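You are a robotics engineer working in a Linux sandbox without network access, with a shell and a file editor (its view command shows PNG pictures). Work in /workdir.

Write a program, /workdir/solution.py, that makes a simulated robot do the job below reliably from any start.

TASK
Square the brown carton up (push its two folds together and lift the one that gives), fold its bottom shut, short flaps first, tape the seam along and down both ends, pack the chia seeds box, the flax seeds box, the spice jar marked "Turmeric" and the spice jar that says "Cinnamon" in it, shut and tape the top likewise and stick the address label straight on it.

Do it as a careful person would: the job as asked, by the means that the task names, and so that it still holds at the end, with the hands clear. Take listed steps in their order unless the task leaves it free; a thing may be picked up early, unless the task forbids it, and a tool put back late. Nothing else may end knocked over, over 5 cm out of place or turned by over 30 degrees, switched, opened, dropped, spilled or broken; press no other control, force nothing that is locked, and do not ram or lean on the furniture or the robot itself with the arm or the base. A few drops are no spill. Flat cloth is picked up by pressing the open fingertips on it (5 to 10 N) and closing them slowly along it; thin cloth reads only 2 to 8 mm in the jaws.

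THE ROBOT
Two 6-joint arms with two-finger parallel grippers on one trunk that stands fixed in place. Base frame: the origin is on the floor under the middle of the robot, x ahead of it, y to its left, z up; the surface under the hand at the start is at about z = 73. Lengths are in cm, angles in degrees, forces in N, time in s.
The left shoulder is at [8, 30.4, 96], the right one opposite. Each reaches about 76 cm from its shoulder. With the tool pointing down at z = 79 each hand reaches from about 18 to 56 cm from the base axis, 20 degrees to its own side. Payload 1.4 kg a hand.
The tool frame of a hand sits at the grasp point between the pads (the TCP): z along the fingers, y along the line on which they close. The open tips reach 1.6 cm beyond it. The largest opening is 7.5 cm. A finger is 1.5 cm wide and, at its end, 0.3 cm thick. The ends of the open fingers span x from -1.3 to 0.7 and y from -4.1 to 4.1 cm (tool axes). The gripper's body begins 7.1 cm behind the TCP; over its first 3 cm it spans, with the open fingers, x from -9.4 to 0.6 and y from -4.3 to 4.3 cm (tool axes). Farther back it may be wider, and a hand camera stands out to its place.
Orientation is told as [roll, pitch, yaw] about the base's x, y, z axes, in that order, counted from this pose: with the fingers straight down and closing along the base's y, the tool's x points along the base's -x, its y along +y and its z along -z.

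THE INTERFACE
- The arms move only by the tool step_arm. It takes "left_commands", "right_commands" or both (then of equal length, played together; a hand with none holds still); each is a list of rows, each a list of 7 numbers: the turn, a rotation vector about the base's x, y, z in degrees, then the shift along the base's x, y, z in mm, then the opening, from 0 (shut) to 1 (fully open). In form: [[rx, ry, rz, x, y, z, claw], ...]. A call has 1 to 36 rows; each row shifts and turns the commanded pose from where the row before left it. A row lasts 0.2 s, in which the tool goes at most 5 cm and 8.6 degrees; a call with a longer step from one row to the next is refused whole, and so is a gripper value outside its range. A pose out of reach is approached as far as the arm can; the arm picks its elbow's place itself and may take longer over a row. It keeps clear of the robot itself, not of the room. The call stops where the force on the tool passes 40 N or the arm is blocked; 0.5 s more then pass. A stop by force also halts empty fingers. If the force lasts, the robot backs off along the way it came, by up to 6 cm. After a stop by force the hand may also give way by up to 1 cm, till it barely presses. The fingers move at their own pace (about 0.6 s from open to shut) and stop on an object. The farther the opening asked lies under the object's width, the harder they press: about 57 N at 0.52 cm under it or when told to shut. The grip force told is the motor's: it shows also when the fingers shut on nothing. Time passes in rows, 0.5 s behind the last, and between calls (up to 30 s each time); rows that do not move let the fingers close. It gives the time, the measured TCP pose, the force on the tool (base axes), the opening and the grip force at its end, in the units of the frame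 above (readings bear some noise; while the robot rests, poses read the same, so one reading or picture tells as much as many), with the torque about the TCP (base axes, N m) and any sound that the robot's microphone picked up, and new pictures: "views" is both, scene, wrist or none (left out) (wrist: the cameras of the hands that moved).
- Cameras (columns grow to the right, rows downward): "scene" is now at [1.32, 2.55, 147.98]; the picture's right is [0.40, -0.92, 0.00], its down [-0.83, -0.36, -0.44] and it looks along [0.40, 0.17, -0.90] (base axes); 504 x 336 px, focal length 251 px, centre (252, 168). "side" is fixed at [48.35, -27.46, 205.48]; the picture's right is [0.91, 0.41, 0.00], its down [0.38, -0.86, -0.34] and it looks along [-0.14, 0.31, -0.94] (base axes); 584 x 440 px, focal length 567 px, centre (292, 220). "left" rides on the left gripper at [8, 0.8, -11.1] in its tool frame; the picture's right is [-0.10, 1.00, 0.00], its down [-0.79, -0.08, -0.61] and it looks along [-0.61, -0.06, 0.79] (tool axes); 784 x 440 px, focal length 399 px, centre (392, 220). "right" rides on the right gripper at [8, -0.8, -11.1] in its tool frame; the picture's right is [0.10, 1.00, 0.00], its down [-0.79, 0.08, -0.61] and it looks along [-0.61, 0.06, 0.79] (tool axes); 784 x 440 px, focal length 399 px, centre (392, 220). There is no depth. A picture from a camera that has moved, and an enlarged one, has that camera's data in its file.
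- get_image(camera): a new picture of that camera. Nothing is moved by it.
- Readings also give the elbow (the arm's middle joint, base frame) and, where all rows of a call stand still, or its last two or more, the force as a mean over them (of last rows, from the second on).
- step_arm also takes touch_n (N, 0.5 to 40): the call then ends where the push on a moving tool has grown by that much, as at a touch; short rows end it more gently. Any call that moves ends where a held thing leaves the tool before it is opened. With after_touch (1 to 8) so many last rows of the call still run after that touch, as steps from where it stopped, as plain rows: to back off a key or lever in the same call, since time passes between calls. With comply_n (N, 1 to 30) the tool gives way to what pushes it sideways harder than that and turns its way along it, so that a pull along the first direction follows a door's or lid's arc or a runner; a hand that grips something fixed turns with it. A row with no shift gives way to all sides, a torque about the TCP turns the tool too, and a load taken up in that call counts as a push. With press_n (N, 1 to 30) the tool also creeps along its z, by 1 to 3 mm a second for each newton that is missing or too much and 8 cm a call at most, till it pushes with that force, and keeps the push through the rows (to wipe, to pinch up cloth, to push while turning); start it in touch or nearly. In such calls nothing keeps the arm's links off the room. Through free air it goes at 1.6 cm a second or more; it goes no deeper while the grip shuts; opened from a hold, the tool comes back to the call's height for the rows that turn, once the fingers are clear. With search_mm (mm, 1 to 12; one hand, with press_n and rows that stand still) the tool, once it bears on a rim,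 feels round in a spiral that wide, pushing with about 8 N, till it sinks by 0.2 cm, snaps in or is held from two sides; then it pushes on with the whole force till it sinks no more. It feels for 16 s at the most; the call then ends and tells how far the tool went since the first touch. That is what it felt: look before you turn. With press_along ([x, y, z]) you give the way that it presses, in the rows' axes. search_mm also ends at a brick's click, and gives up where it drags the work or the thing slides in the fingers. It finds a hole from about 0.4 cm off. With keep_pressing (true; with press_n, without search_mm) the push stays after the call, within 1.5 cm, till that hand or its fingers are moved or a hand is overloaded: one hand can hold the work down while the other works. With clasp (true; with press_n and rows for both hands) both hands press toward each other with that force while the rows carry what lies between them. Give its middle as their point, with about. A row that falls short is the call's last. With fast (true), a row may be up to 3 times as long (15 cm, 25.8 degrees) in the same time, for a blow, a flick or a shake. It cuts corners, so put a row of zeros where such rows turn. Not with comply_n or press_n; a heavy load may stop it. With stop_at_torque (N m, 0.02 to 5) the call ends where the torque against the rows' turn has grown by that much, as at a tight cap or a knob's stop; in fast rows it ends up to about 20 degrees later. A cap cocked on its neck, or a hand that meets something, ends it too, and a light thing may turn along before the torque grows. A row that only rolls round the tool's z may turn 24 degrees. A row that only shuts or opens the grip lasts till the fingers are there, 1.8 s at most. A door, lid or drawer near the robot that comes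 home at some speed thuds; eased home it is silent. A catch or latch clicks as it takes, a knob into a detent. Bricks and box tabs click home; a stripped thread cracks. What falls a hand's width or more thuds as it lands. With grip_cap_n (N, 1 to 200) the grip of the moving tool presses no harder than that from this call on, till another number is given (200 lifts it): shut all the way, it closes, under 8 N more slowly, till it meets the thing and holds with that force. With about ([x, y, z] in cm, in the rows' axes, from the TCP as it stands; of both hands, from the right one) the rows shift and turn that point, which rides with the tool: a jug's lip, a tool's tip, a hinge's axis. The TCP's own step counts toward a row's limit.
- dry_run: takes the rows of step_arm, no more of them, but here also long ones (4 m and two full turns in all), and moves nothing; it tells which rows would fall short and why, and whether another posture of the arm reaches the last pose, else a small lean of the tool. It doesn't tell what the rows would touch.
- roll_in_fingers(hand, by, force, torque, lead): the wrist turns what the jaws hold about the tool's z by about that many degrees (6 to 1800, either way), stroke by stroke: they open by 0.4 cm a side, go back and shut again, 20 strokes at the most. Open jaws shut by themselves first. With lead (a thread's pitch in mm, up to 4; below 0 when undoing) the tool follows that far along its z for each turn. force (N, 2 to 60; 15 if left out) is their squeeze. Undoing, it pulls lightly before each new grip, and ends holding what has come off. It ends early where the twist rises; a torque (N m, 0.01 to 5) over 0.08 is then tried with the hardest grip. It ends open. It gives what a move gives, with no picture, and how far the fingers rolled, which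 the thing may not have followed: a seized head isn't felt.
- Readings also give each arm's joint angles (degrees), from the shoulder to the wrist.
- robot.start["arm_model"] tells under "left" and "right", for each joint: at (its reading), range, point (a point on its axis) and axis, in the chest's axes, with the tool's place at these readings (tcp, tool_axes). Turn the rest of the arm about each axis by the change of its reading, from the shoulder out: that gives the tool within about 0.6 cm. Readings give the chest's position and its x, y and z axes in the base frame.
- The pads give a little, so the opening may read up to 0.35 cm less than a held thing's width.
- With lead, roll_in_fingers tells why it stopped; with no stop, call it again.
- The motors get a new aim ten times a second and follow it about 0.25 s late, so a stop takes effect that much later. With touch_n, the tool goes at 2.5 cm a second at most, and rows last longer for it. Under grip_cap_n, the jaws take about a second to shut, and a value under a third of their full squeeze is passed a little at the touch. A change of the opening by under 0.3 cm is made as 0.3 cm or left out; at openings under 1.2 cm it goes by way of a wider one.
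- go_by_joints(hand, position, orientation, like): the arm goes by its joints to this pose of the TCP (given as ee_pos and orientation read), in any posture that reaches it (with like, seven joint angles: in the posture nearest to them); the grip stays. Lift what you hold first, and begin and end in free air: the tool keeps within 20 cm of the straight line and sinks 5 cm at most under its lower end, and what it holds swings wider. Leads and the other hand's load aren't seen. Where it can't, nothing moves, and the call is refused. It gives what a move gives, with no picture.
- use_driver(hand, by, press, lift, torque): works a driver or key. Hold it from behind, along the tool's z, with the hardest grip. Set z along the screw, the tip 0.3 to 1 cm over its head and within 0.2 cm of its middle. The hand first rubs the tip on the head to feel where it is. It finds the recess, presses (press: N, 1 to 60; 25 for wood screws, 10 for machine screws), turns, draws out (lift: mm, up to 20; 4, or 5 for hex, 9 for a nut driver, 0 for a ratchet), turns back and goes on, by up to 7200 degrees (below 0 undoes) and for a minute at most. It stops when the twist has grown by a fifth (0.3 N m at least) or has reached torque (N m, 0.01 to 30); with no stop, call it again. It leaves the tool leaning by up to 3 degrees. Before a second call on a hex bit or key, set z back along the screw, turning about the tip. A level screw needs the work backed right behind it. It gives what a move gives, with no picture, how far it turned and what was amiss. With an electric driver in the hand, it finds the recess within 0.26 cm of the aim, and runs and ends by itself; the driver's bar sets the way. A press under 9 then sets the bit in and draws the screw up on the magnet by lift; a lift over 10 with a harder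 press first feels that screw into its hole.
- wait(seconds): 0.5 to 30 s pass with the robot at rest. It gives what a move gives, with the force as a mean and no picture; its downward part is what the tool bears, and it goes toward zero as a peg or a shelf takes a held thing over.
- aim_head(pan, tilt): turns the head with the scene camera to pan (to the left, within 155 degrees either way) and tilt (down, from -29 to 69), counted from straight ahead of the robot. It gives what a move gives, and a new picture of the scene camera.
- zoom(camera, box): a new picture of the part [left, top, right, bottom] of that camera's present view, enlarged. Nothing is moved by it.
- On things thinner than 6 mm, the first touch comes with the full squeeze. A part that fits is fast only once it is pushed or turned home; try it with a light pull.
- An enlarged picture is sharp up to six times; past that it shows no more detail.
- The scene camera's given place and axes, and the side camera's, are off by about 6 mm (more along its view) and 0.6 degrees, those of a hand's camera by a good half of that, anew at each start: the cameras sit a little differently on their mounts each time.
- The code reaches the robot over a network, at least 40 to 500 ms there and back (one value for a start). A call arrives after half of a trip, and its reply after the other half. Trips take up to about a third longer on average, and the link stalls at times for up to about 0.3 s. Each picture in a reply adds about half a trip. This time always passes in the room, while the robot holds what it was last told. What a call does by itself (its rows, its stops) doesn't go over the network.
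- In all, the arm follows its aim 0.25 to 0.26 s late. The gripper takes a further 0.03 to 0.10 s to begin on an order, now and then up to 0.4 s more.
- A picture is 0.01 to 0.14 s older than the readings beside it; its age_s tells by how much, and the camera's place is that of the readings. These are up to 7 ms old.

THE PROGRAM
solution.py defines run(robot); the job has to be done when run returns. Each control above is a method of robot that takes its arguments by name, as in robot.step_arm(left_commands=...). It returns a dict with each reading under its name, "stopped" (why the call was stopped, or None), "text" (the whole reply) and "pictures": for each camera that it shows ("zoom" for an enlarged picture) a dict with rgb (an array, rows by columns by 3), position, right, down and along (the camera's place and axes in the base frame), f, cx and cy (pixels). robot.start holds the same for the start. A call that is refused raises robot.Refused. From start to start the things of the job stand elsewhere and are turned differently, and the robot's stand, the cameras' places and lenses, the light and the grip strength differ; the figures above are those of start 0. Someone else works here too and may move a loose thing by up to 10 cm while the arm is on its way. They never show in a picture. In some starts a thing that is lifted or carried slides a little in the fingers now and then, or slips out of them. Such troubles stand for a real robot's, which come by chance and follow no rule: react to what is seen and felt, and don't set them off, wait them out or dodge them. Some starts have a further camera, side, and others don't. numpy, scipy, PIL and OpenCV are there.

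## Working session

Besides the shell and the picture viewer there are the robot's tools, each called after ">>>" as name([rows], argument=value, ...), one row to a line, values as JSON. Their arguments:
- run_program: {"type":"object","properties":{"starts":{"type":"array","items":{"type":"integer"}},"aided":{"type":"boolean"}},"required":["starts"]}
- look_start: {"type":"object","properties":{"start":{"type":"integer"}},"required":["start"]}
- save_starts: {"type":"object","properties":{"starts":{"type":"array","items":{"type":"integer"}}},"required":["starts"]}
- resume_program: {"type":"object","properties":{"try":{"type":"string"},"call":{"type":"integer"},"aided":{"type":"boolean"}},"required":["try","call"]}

Start 0 reads:
clock: 0.0
left_ee_pos: [28.66, 36.22, 102.4]
left_orientation: [0.2, 0.1, -0.4]
left_contact_force: [-0.2, -0.5, 0.1]
left_ft_torque: [0.03, 0.0, 0.0]
left_gripper_width: 7.49
left_grasp_force: 0.0
left_joint angles: [-12.8, 1.9, 0.0, 92.6, 85.5, 90.2, -13.2]
left_elbow: [8.81, 30.6, 122.4]
right_ee_pos: [27.15, 2.67, 95.66]
right_orientation: [-0.3, -0.1, 0.3]
right_contact_force: [-0.2, 0.1, 0.5]
right_ft_torque: [-0.02, -0.01, 0.0]
right_gripper_width: 7.49
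right_grasp_force: 0.1
right_joint angles: [52.0, 33.1, 0.0, 67.1, 80.0, 90.2, 51.7]
right_elbow: [16.11, -17.11, 118.09]
chest position: [-0.01, 0.01, 95.99]
chest axes: [[1.0, 0.0, 0.0], [0.0, 1.0, 0.0], [0.0, 0.0, 1.0]]
head pan, tilt: [23.3, 64.0]
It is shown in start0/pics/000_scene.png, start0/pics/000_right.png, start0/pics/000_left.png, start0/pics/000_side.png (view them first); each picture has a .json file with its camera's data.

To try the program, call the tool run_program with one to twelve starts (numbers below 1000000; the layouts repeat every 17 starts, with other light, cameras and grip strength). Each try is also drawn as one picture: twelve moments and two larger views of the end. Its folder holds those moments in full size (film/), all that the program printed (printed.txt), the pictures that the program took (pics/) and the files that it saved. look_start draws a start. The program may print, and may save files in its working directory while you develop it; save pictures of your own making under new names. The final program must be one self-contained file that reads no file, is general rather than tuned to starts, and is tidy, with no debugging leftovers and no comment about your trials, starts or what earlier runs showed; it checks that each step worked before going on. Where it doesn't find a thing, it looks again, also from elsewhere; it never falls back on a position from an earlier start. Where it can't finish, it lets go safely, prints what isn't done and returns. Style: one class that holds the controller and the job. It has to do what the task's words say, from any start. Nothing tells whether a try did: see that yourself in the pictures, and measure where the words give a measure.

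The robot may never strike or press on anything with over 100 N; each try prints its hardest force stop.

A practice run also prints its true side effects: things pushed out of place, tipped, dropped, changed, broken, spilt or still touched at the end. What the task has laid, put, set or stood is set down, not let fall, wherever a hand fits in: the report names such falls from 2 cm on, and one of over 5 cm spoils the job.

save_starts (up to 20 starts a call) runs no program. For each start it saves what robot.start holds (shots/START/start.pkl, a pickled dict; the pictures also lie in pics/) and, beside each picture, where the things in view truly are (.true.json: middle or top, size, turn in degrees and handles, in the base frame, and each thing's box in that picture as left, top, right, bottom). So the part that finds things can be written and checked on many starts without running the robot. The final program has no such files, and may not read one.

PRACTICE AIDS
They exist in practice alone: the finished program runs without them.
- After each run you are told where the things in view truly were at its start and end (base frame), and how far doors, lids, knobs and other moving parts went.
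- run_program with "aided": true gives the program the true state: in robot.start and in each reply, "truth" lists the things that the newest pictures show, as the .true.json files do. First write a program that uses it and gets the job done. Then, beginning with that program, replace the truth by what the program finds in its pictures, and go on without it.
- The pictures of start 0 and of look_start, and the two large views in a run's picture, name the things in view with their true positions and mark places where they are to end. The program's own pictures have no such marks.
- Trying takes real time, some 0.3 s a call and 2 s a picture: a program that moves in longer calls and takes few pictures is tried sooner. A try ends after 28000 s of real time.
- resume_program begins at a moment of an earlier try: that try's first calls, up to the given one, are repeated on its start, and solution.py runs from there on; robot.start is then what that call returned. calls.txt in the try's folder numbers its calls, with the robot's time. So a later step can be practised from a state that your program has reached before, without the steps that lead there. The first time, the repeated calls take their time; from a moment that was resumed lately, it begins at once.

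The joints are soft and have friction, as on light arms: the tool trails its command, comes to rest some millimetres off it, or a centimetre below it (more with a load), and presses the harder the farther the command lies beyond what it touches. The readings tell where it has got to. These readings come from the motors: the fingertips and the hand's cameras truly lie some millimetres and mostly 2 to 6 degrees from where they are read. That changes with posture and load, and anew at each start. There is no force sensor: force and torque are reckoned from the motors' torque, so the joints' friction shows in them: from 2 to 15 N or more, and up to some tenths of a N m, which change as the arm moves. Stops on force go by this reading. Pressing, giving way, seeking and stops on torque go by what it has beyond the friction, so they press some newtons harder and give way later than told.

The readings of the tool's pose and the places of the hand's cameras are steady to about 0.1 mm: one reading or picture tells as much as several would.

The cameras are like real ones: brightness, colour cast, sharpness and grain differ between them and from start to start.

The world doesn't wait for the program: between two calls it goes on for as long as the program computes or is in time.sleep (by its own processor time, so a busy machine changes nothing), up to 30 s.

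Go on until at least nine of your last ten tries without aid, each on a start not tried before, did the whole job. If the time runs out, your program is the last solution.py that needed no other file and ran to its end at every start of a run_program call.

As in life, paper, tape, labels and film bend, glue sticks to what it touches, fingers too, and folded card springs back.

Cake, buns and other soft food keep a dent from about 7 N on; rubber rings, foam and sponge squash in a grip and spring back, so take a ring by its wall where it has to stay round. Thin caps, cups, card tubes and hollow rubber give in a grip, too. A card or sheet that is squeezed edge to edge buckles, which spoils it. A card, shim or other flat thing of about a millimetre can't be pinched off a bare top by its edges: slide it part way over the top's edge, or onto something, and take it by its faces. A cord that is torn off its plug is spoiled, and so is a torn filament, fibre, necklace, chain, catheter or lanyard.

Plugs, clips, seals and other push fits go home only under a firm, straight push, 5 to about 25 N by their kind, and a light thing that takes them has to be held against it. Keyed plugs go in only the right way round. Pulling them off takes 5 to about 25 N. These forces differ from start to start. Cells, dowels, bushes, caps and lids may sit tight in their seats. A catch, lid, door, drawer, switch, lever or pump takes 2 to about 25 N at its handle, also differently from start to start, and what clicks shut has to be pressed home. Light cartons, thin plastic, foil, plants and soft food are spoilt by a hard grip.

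```bash
cd /workdir; ls -laR . | head -50; nproc; free -g; python3 -V; pip list 2>/dev/null | head -60
```

```text
.:
total 16
drwxr-xr-x  4 agent agent 4096 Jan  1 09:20 .
drwxr-xr-x 22 root  root  4096 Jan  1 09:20 ..
drwxr-xr-x  2 agent agent 4096 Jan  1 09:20 pics
drwxr-xr-x  3 agent agent 4096 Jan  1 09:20 start0

./pics:
total 8
drwxr-xr-x 2 agent agent 4096 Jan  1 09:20 .
drwxr-xr-x 4 agent agent 4096 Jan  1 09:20 ..

./start0:
total 12
drwxr-xr-x 3 agent agent 4096 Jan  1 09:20 .
drwxr-xr-x 4 agent agent 4096 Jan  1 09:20 ..
drwxr-xr-x 2 agent agent 4096 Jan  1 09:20 pics

./start0/pics:
total 1632
drwxr-xr-x 2 agent agent   4096 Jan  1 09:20 .
drwxr-xr-x 3 agent agent   4096 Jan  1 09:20 ..
-rw-r--r-- 1 agent agent    196 Jan  1  1970 000_left.json
-rw-r--r-- 1 agent agent 487217 Jan  1  1970 000_left.png
-rw-r--r-- 1 agent agent    193 Jan  1  1970 000_right.json
-rw-r--r-- 1 agent agent 428379 Jan  1  1970 000_right.png
-rw-r--r-- 1 agent agent    194 Jan  1  1970 000_scene.json
-rw-r--r-- 1 agent agent 274469 Jan  1  1970 000_scene.png
-rw-r--r-- 1 agent agent    192 Jan  1  1970 000_side.json
-rw-r--r-- 1 agent agent 446847 Jan  1  1970 000_side.png
2
               total        used        free      shared  buff/cache   available
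Mem:               3           0           3           0           0           3
Swap:              0           0           0
Python 3.13.15
```

View /workdir/start0/pics/000_scene.png

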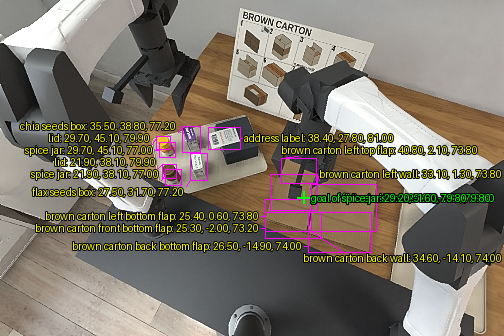

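View /workdir/start0/pics/000_side.png

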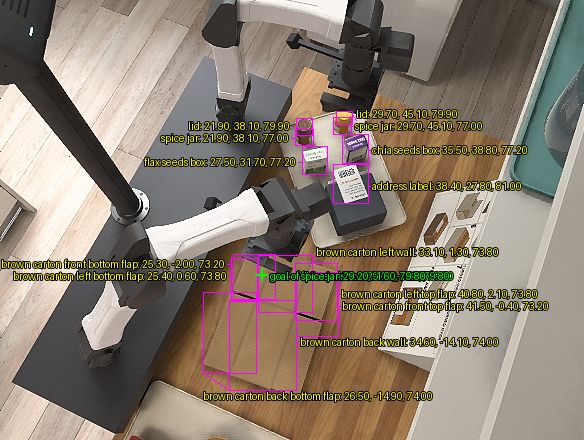

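View /workdir/start0/pics/000_left.png

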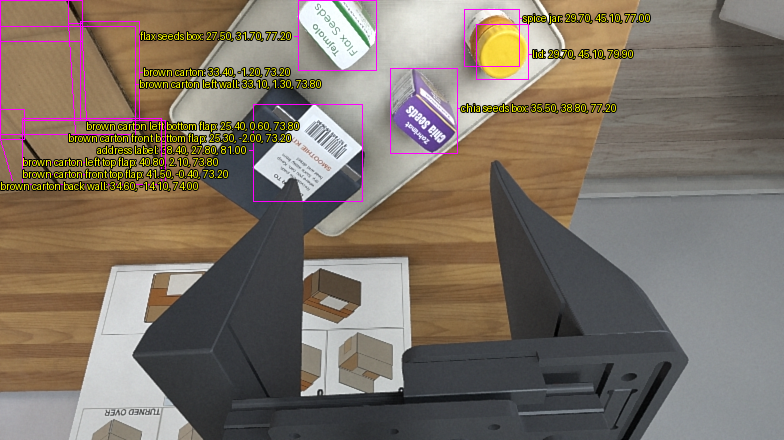

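View /workdir/start0/pics/000_right.png

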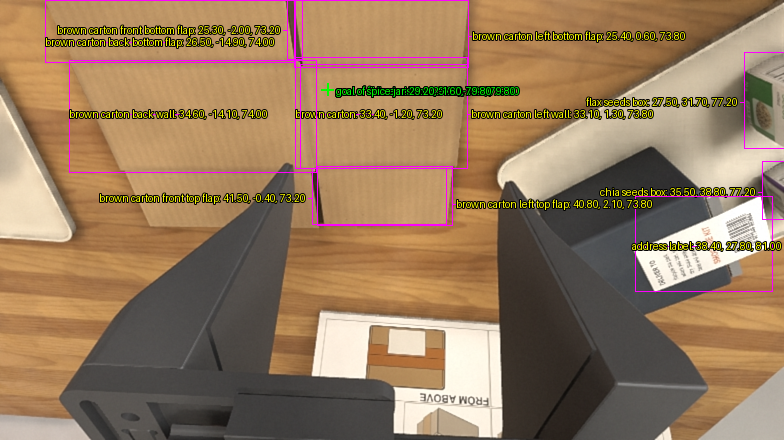

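>>> save_starts(starts=[0,1,2,3,4,5,6,7,8,9,10,11,12,13,14,15,16])

```text
shots/0: start.pkl, pics/000_scene.true.json, pics/000_right.true.json, pics/000_left.true.json, pics/000_side.true.json
shots/1: start.pkl, pics/000_scene.true.json, pics/000_right.true.json, pics/000_left.true.json, pics/000_side.true.json
shots/2: start.pkl, pics/000_scene.true.json, pics/000_right.true.json, pics/000_left.true.json, pics/000_side.true.json
shots/3: start.pkl, pics/000_scene.true.json, pics/000_right.true.json, pics/000_left.true.json, pics/000_side.true.json
shots/4: start.pkl, pics/000_scene.true.json, pics/000_right.true.json, pics/000_left.true.json, pics/000_side.true.json
shots/5: start.pkl, pics/000_scene.true.json, pics/000_right.true.json, pics/000_left.true.json, pics/000_side.true.json
shots/6: start.pkl, pics/000_scene.true.json, pics/000_right.true.json, pics/000_left.true.json, pics/000_side.true.json
shots/7: start.pkl, pics/000_scene.true.json, pics/000_right.true.json, pics/000_left.true.json, pics/000_side.true.json
shots/8: start.pkl, pics/000_scene.true.json, pics/000_right.true.json, pics/000_left.true.json, pics/000_side.true.json
shots/9: start.pkl, pics/000_scene.true.json, pics/000_right.true.json, pics/000_left.true.json, pics/000_side.true.json
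shots/10: start.pkl, pics/000_scene.true.json, pics/000_right.true.json, pics/000_left.true.json, pics/000_side.true.json
shots/11: start.pkl, pics/000_scene.true.json, pics/000_right.true.json, pics/000_left.true.json, pics/000_side.true.json
shots/12: start.pkl, pics/000_scene.true.json, pics/000_right.true.json, pics/000_left.true.json, pics/000_side.true.json
shots/13: start.pkl, pics/000_scene.true.json, pics/000_right.true.json, pics/000_left.true.json, pics/000_side.true.json
shots/14: start.pkl, pics/000_scene.true.json, pics/000_right.true.json, pics/000_left.true.json, pics/000_side.true.json
shots/15: start.pkl, pics/000_scene.true.json, pics/000_right.true.json, pics/000_left.true.json, pics/000_side.true.json
shots/16: start.pkl, pics/000_scene.true.json, pics/000_right.true.json, pics/000_left.true.json, pics/000_side.true.json
```

```bash
cd /workdir; python3 -c "import mujoco; print(mujoco.__version__)"; which python3; python3 -c "import sys; print(sys.path)"; ls shots/0 shots/0/pics; cat shots/0/pics/000_side.true.json | python3 -m json.tool | tr -d ' \n' | sed 's/},/},\n/g'; python3 -c "
import pickle
d=pickle.load(open('shots/0/start.pkl','rb'))
for k,v in d.items():
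    if k!='pictures': print(k, ':', v)
print({k:list(v.keys()) for k,v in d['pictures'].items()})
"
```

```text
3.10.0
/bin/python3
shots/0:
pics
start.pkl

shots/0/pics:
000_left.json
000_left.png
000_left.true.json
000_right.json
000_right.png
000_right.true.json
000_scene.json
000_scene.png
000_scene.true.json
000_side.json
000_side.png
000_side.true.json
{"time_s":0.0,"things":[{"name":"browncarton","centre":[33.4,-1.2,73.2],"size":[18.0,9.6,0.4],"yaw":-84.0,"tilt":0,"foot_top_z":[73.0,73.3]},
{"name":"chiaseedsbox","centre":[35.5,38.8,77.2],"size":[5.6,3.6,7.4],"yaw":-134.0,"tilt":0,"foot_top_z":[73.5,80.9],"box":[342,134,368,163]},
{"name":"browncartoninside","top":[29.2,-1.6,79.8],"size":[16.8,11.8],"yaw":-84.0},
{"name":"flaxseedsbox","centre":[27.5,31.7,77.2],"size":[5.6,3.6,7.4],"yaw":-143.0,"tilt":0,"foot_top_z":[73.5,80.9],"box":[302,146,327,174]},
{"name":"spicejar","centre":[29.7,45.1,77.0],"size":[4.3,4.3,7.0],"yaw":-128.0,"tilt":0,"foot_top_z":[73.5,80.5],"box":[333,117,351,134]},
{"name":"spicejar","centre":[21.9,38.1,77.0],"size":[4.3,4.3,7.0],"yaw":-146.0,"tilt":0,"foot_top_z":[73.5,80.5],"box":[295,129,313,145]},
{"name":"addresslabel","centre":[38.4,27.8,81.0],"size":[5.8,9.0,0.0],"yaw":-138.0,"tilt":0,"foot_top_z":[80.9,81.1],"box":[333,164,368,203]},
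{"name":"browncartonleftbottomflap","centre":[25.4,0.6,73.8],"handles":[[23.1,-1.7,73.9]],"moves":"turns","axis":[0.1,-0.99,0.03],"pivot":[28.7,0.9,73.8],"now":0.0,"shut_open":[90.0,0.0],"box":[233,254,275,299]},
{"name":"browncartonleftwall","centre":[33.1,1.3,73.8],"moves":"turns","axis":[-1.0,-0.1,0.0],"pivot":[33.7,-5.2,73.8],"now":2.0,"shut_open":[90.0,0.0],"box":[258,255,312,312]},
{"name":"browncartonfrontbottomflap","centre":[25.3,-2.0,73.2],"handles":[[22.5,0.7,73.2]],"moves":"turns","axis":[-0.1,1.0,0.0],"pivot":[28.6,-1.6,73.2],"now":0.0,"shut_open":[90.0,0.0],"box":[231,258,257,301]},
{"name":"lid","centre":[21.9,38.1,79.9],"size":[3.9,3.9,1.8],"yaw":-146.0,"tilt":0,"foot_top_z":[79.0,80.8],"box":[296,118,312,135]},
{"name":"lid","centre":[29.7,45.1,79.9],"size":[3.9,3.9,1.8],"yaw":-128.0,"tilt":0,"foot_top_z":[79.0,80.8],"box":[336,111,352,124]},
{"name":"browncartonlefttopflap","centre":[40.8,2.1,73.8],"handles":[[43.3,2.3,73.8]],"moves":"turns","axis":[-0.1,0.99,-0.03],"pivot":[37.5,1.7,73.8],"now":0.0,"shut_open":[90.0,0.0],"box":[295,263,337,320]},
{"name":"browncartonfronttopflap","centre":[41.5,-0.4,73.2],"handles":[[43.9,-0.2,73.2]],"moves":"turns","axis":[0.1,-1.0,0.0],"pivot":[38.2,-0.7,73.2],"now":0.0,"shut_open":[90.0,0.0],"box":[296,272,338,336]},
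{"name":"browncartonbackbottomflap","centre":[26.5,-14.9,74.0],"handles":[[24.3,-18.0,74.0]],"moves":"turns","axis":[0.1,-1.0,0.0],"pivot":[29.8,-14.6,74.0],"now":0.0,"shut_open":[90.0,0.0],"box":[203,292,256,373]},
{"name":"browncartonbackwall","centre":[34.6,-14.1,74.0],"moves":"turns","axis":[-1.0,-0.1,0.0],"pivot":[35.5,-23.1,73.8],"now":178.0,"shut_open":[90.0,0.0],"box":[229,300,296,390]}]}stopped : None
text : clock: 0.0
left_ee_pos: [28.66, 36.22, 102.4]
left_orientation: [0.2, 0.1, -0.4]
left_contact_force: [-0.2, -0.5, 0.1]
left_ft_torque: [0.03, 0.0, 0.0]
left_gripper_width: 7.49
left_grasp_force: 0.0
left_joint angles: [-12.8, 1.9, 0.0, 92.6, 85.5, 90.2, -13.2]
left_elbow: [8.81, 30.6, 122.4]
right_ee_pos: [27.15, 2.67, 95.66]
right_orientation: [-0.3, -0.1, 0.3]
right_contact_force: [-0.2, 0.1, 0.5]
right_ft_torque: [-0.02, -0.01, 0.0]
right_gripper_width: 7.49
right_grasp_force: 0.1
right_joint angles: [52.0, 33.1, 0.0, 67.1, 80.0, 90.2, 51.7]
right_elbow: [16.11, -17.11, 118.09]
chest position: [-0.01, 0.01, 95.99]
chest axes: [[1.0, 0.0, 0.0], [0.0, 1.0, 0.0], [0.0, 0.0, 1.0]]
head pan, tilt: [23.3, 64.0]
clock : 0.0
left_ee_pos : [28.66, 36.22, 102.4]
left_orientation : [0.2, 0.1, -0.4]
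left_contact_force : [-0.2, -0.5, 0.1]
left_ft_torque : [0.03, 0.0, 0.0]
left_gripper_width : 7.49
left_grasp_force : 0.0
left_joint angles : [-12.8, 1.9, 0.0, 92.6, 85.5, 90.2, -13.2]
left_elbow : [8.81, 30.6, 122.4]
right_ee_pos : [27.15, 2.67, 95.66]
right_orientation : [-0.3, -0.1, 0.3]
right_contact_force : [-0.2, 0.1, 0.5]
right_ft_torque : [-0.02, -0.01, 0.0]
right_gripper_width : 7.49
right_grasp_force : 0.1
right_joint angles : [52.0, 33.1, 0.0, 67.1, 80.0, 90.2, 51.7]
right_elbow : [16.11, -17.11, 118.09]
chest position : [-0.01, 0.01, 95.99]
chest axes : [[1.0, 0.0, 0.0], [0.0, 1.0, 0.0], [0.0, 0.0, 1.0]]
head pan, tilt : [23.3, 64.0]
arm_model : {'left': {'at': [-12.8, 1.92, 0.0, 92.64, 85.49, 90.19, -13.24], 'range': [[-148.0, 173.0], [-88.0, 118.0], [0.0, 0.0], [2.0, 175.0], [-88.0, 88.0], [2.0, 178.0], [-118.0, 118.0]], 'point': [[6.0, 30.0, -4.09], [7.95, 30.44, 0.0], [7.95, 30.44, 0.0], [8.82, 30.64, 26.39], [33.1, 36.15, 30.42], [36.94, 37.03, 23.01], [33.08, 36.16, 19.49]], 'axis': [[0.0, 0.0, -1.0], [-0.2215, 0.9752, 0.0], [0.0, 0.0, 0.0], [-0.2215, 0.9752, 0.0], [-0.2215, 0.9752, 0.0], [0.9752, 0.2215, -0.0009], [0.0016, -0.003, 1.0]], 'slides': [False, False, False, False, False, False, False], 'tcp': [28.66, 36.24, 6.4], 'tool_axes': [[-1.0, 0.0077, 0.0016], [0.0077, 1.0, 0.003], [-0.0016, 0.003, -1.0]]}, 'right': {'at': [52.04, 33.05, 0.0, 67.14, 79.96, 90.21, 51.74], 'range': [[-148.0, 173.0], [-88.0, 118.0], [0.0, 0.0], [2.0, 175.0], [-88.0, 88.0], [2.0, 178.0], [-118.0, 118.0]], 'point': [[6.0, -30.0, -4.09], [7.23, -28.42, 0.0], [7.23, -28.42, 0.0], [16.09, -17.07, 22.13], [31.57, 2.78, 23.7], [33.99, 5.88, 16.29], [31.57, 2.75, 12.77]], 'axis': [[0.0, 0.0, 1.0], [-0.7884, 0.6152, 0.0], [0.0, 0.0, 0.0], [-0.7884, 0.6152, 0.0], [-0.7884, 0.6152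, 0.0], [-0.6152, -0.7884, 0.0028], [0.0011, -0.0044, -1.0]], 'slides': [False, False, False, False, False, False, False], 'tcp': [27.18, 2.67, -0.34], 'tool_axes': [[-1.0, -0.0052, -0.0011], [-0.0052, 1.0, -0.0044], [0.0011, -0.0044, -1.0]]}}
{'scene': ['position', 'right', 'down', 'along', 'f', 'cx', 'cy', 'age_s', 'rgb'], 'right': ['position', 'right', 'down', 'along', 'f', 'cx', 'cy', 'age_s', 'rgb'], 'left': ['position', 'right', 'down', 'along', 'f', 'cx', 'cy', 'age_s', 'rgb'], 'side': ['position', 'right', 'down', 'along', 'f', 'cx', 'cy', 'age_s', 'rgb']}
```

```bash
cd /workdir; cat > /tmp/mont.py <<'EOF'
import sys
from PIL import Image, ImageDraw
def montage(files, out, cols, scale=1.0, labels=None):
    ims=[Image.open(f).convert('RGB') for f in files]
    ims=[i.resize((int(i.width*scale),int(i.height*scale)), Image.LANCZOS) for i in ims]
    w=max(i.width for i in ims); h=max(i.height for i in ims)
    rows=(len(ims)+cols-1)//cols
    M=Image.new('RGB',(w*cols,h*rows))
    for k,i in enumerate(ims):
        d=ImageDraw.Draw(i); t=labels[k] if labels else '/'.join(files[k].split('/')[-3:]).replace('/pics','')
        d.rectangle([0,0,6*len(t)+4,12],fill=(0,0,0)); d.text((2,0),t,fill=(255,255,0))
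        M.paste(i,((k%cols)*w,(k//cols)*h))
    M.save(out)
if __name__=='__main__':
    montage(sys.argv[4:], sys.argv[1], int(sys.argv[2]), float(sys.argv[3]))
EOF
mkdir -p tools view; cp /tmp/mont.py tools/mont.py
python3 tools/mont.py view/a.png 3 1 shots/{0,1,2,3,4,5,6,7,8}/pics/000_side.png
python3 tools/mont.py view/b.png 3 1 shots/{9,10,11,12,13,14,15,16}/pics/000_side.png
python3 tools/mont.py view/c.png 3 1 shots/{0,1,2,3,4,5,6,7,8}/pics/000_scene.png
```

```text
(no output)
```

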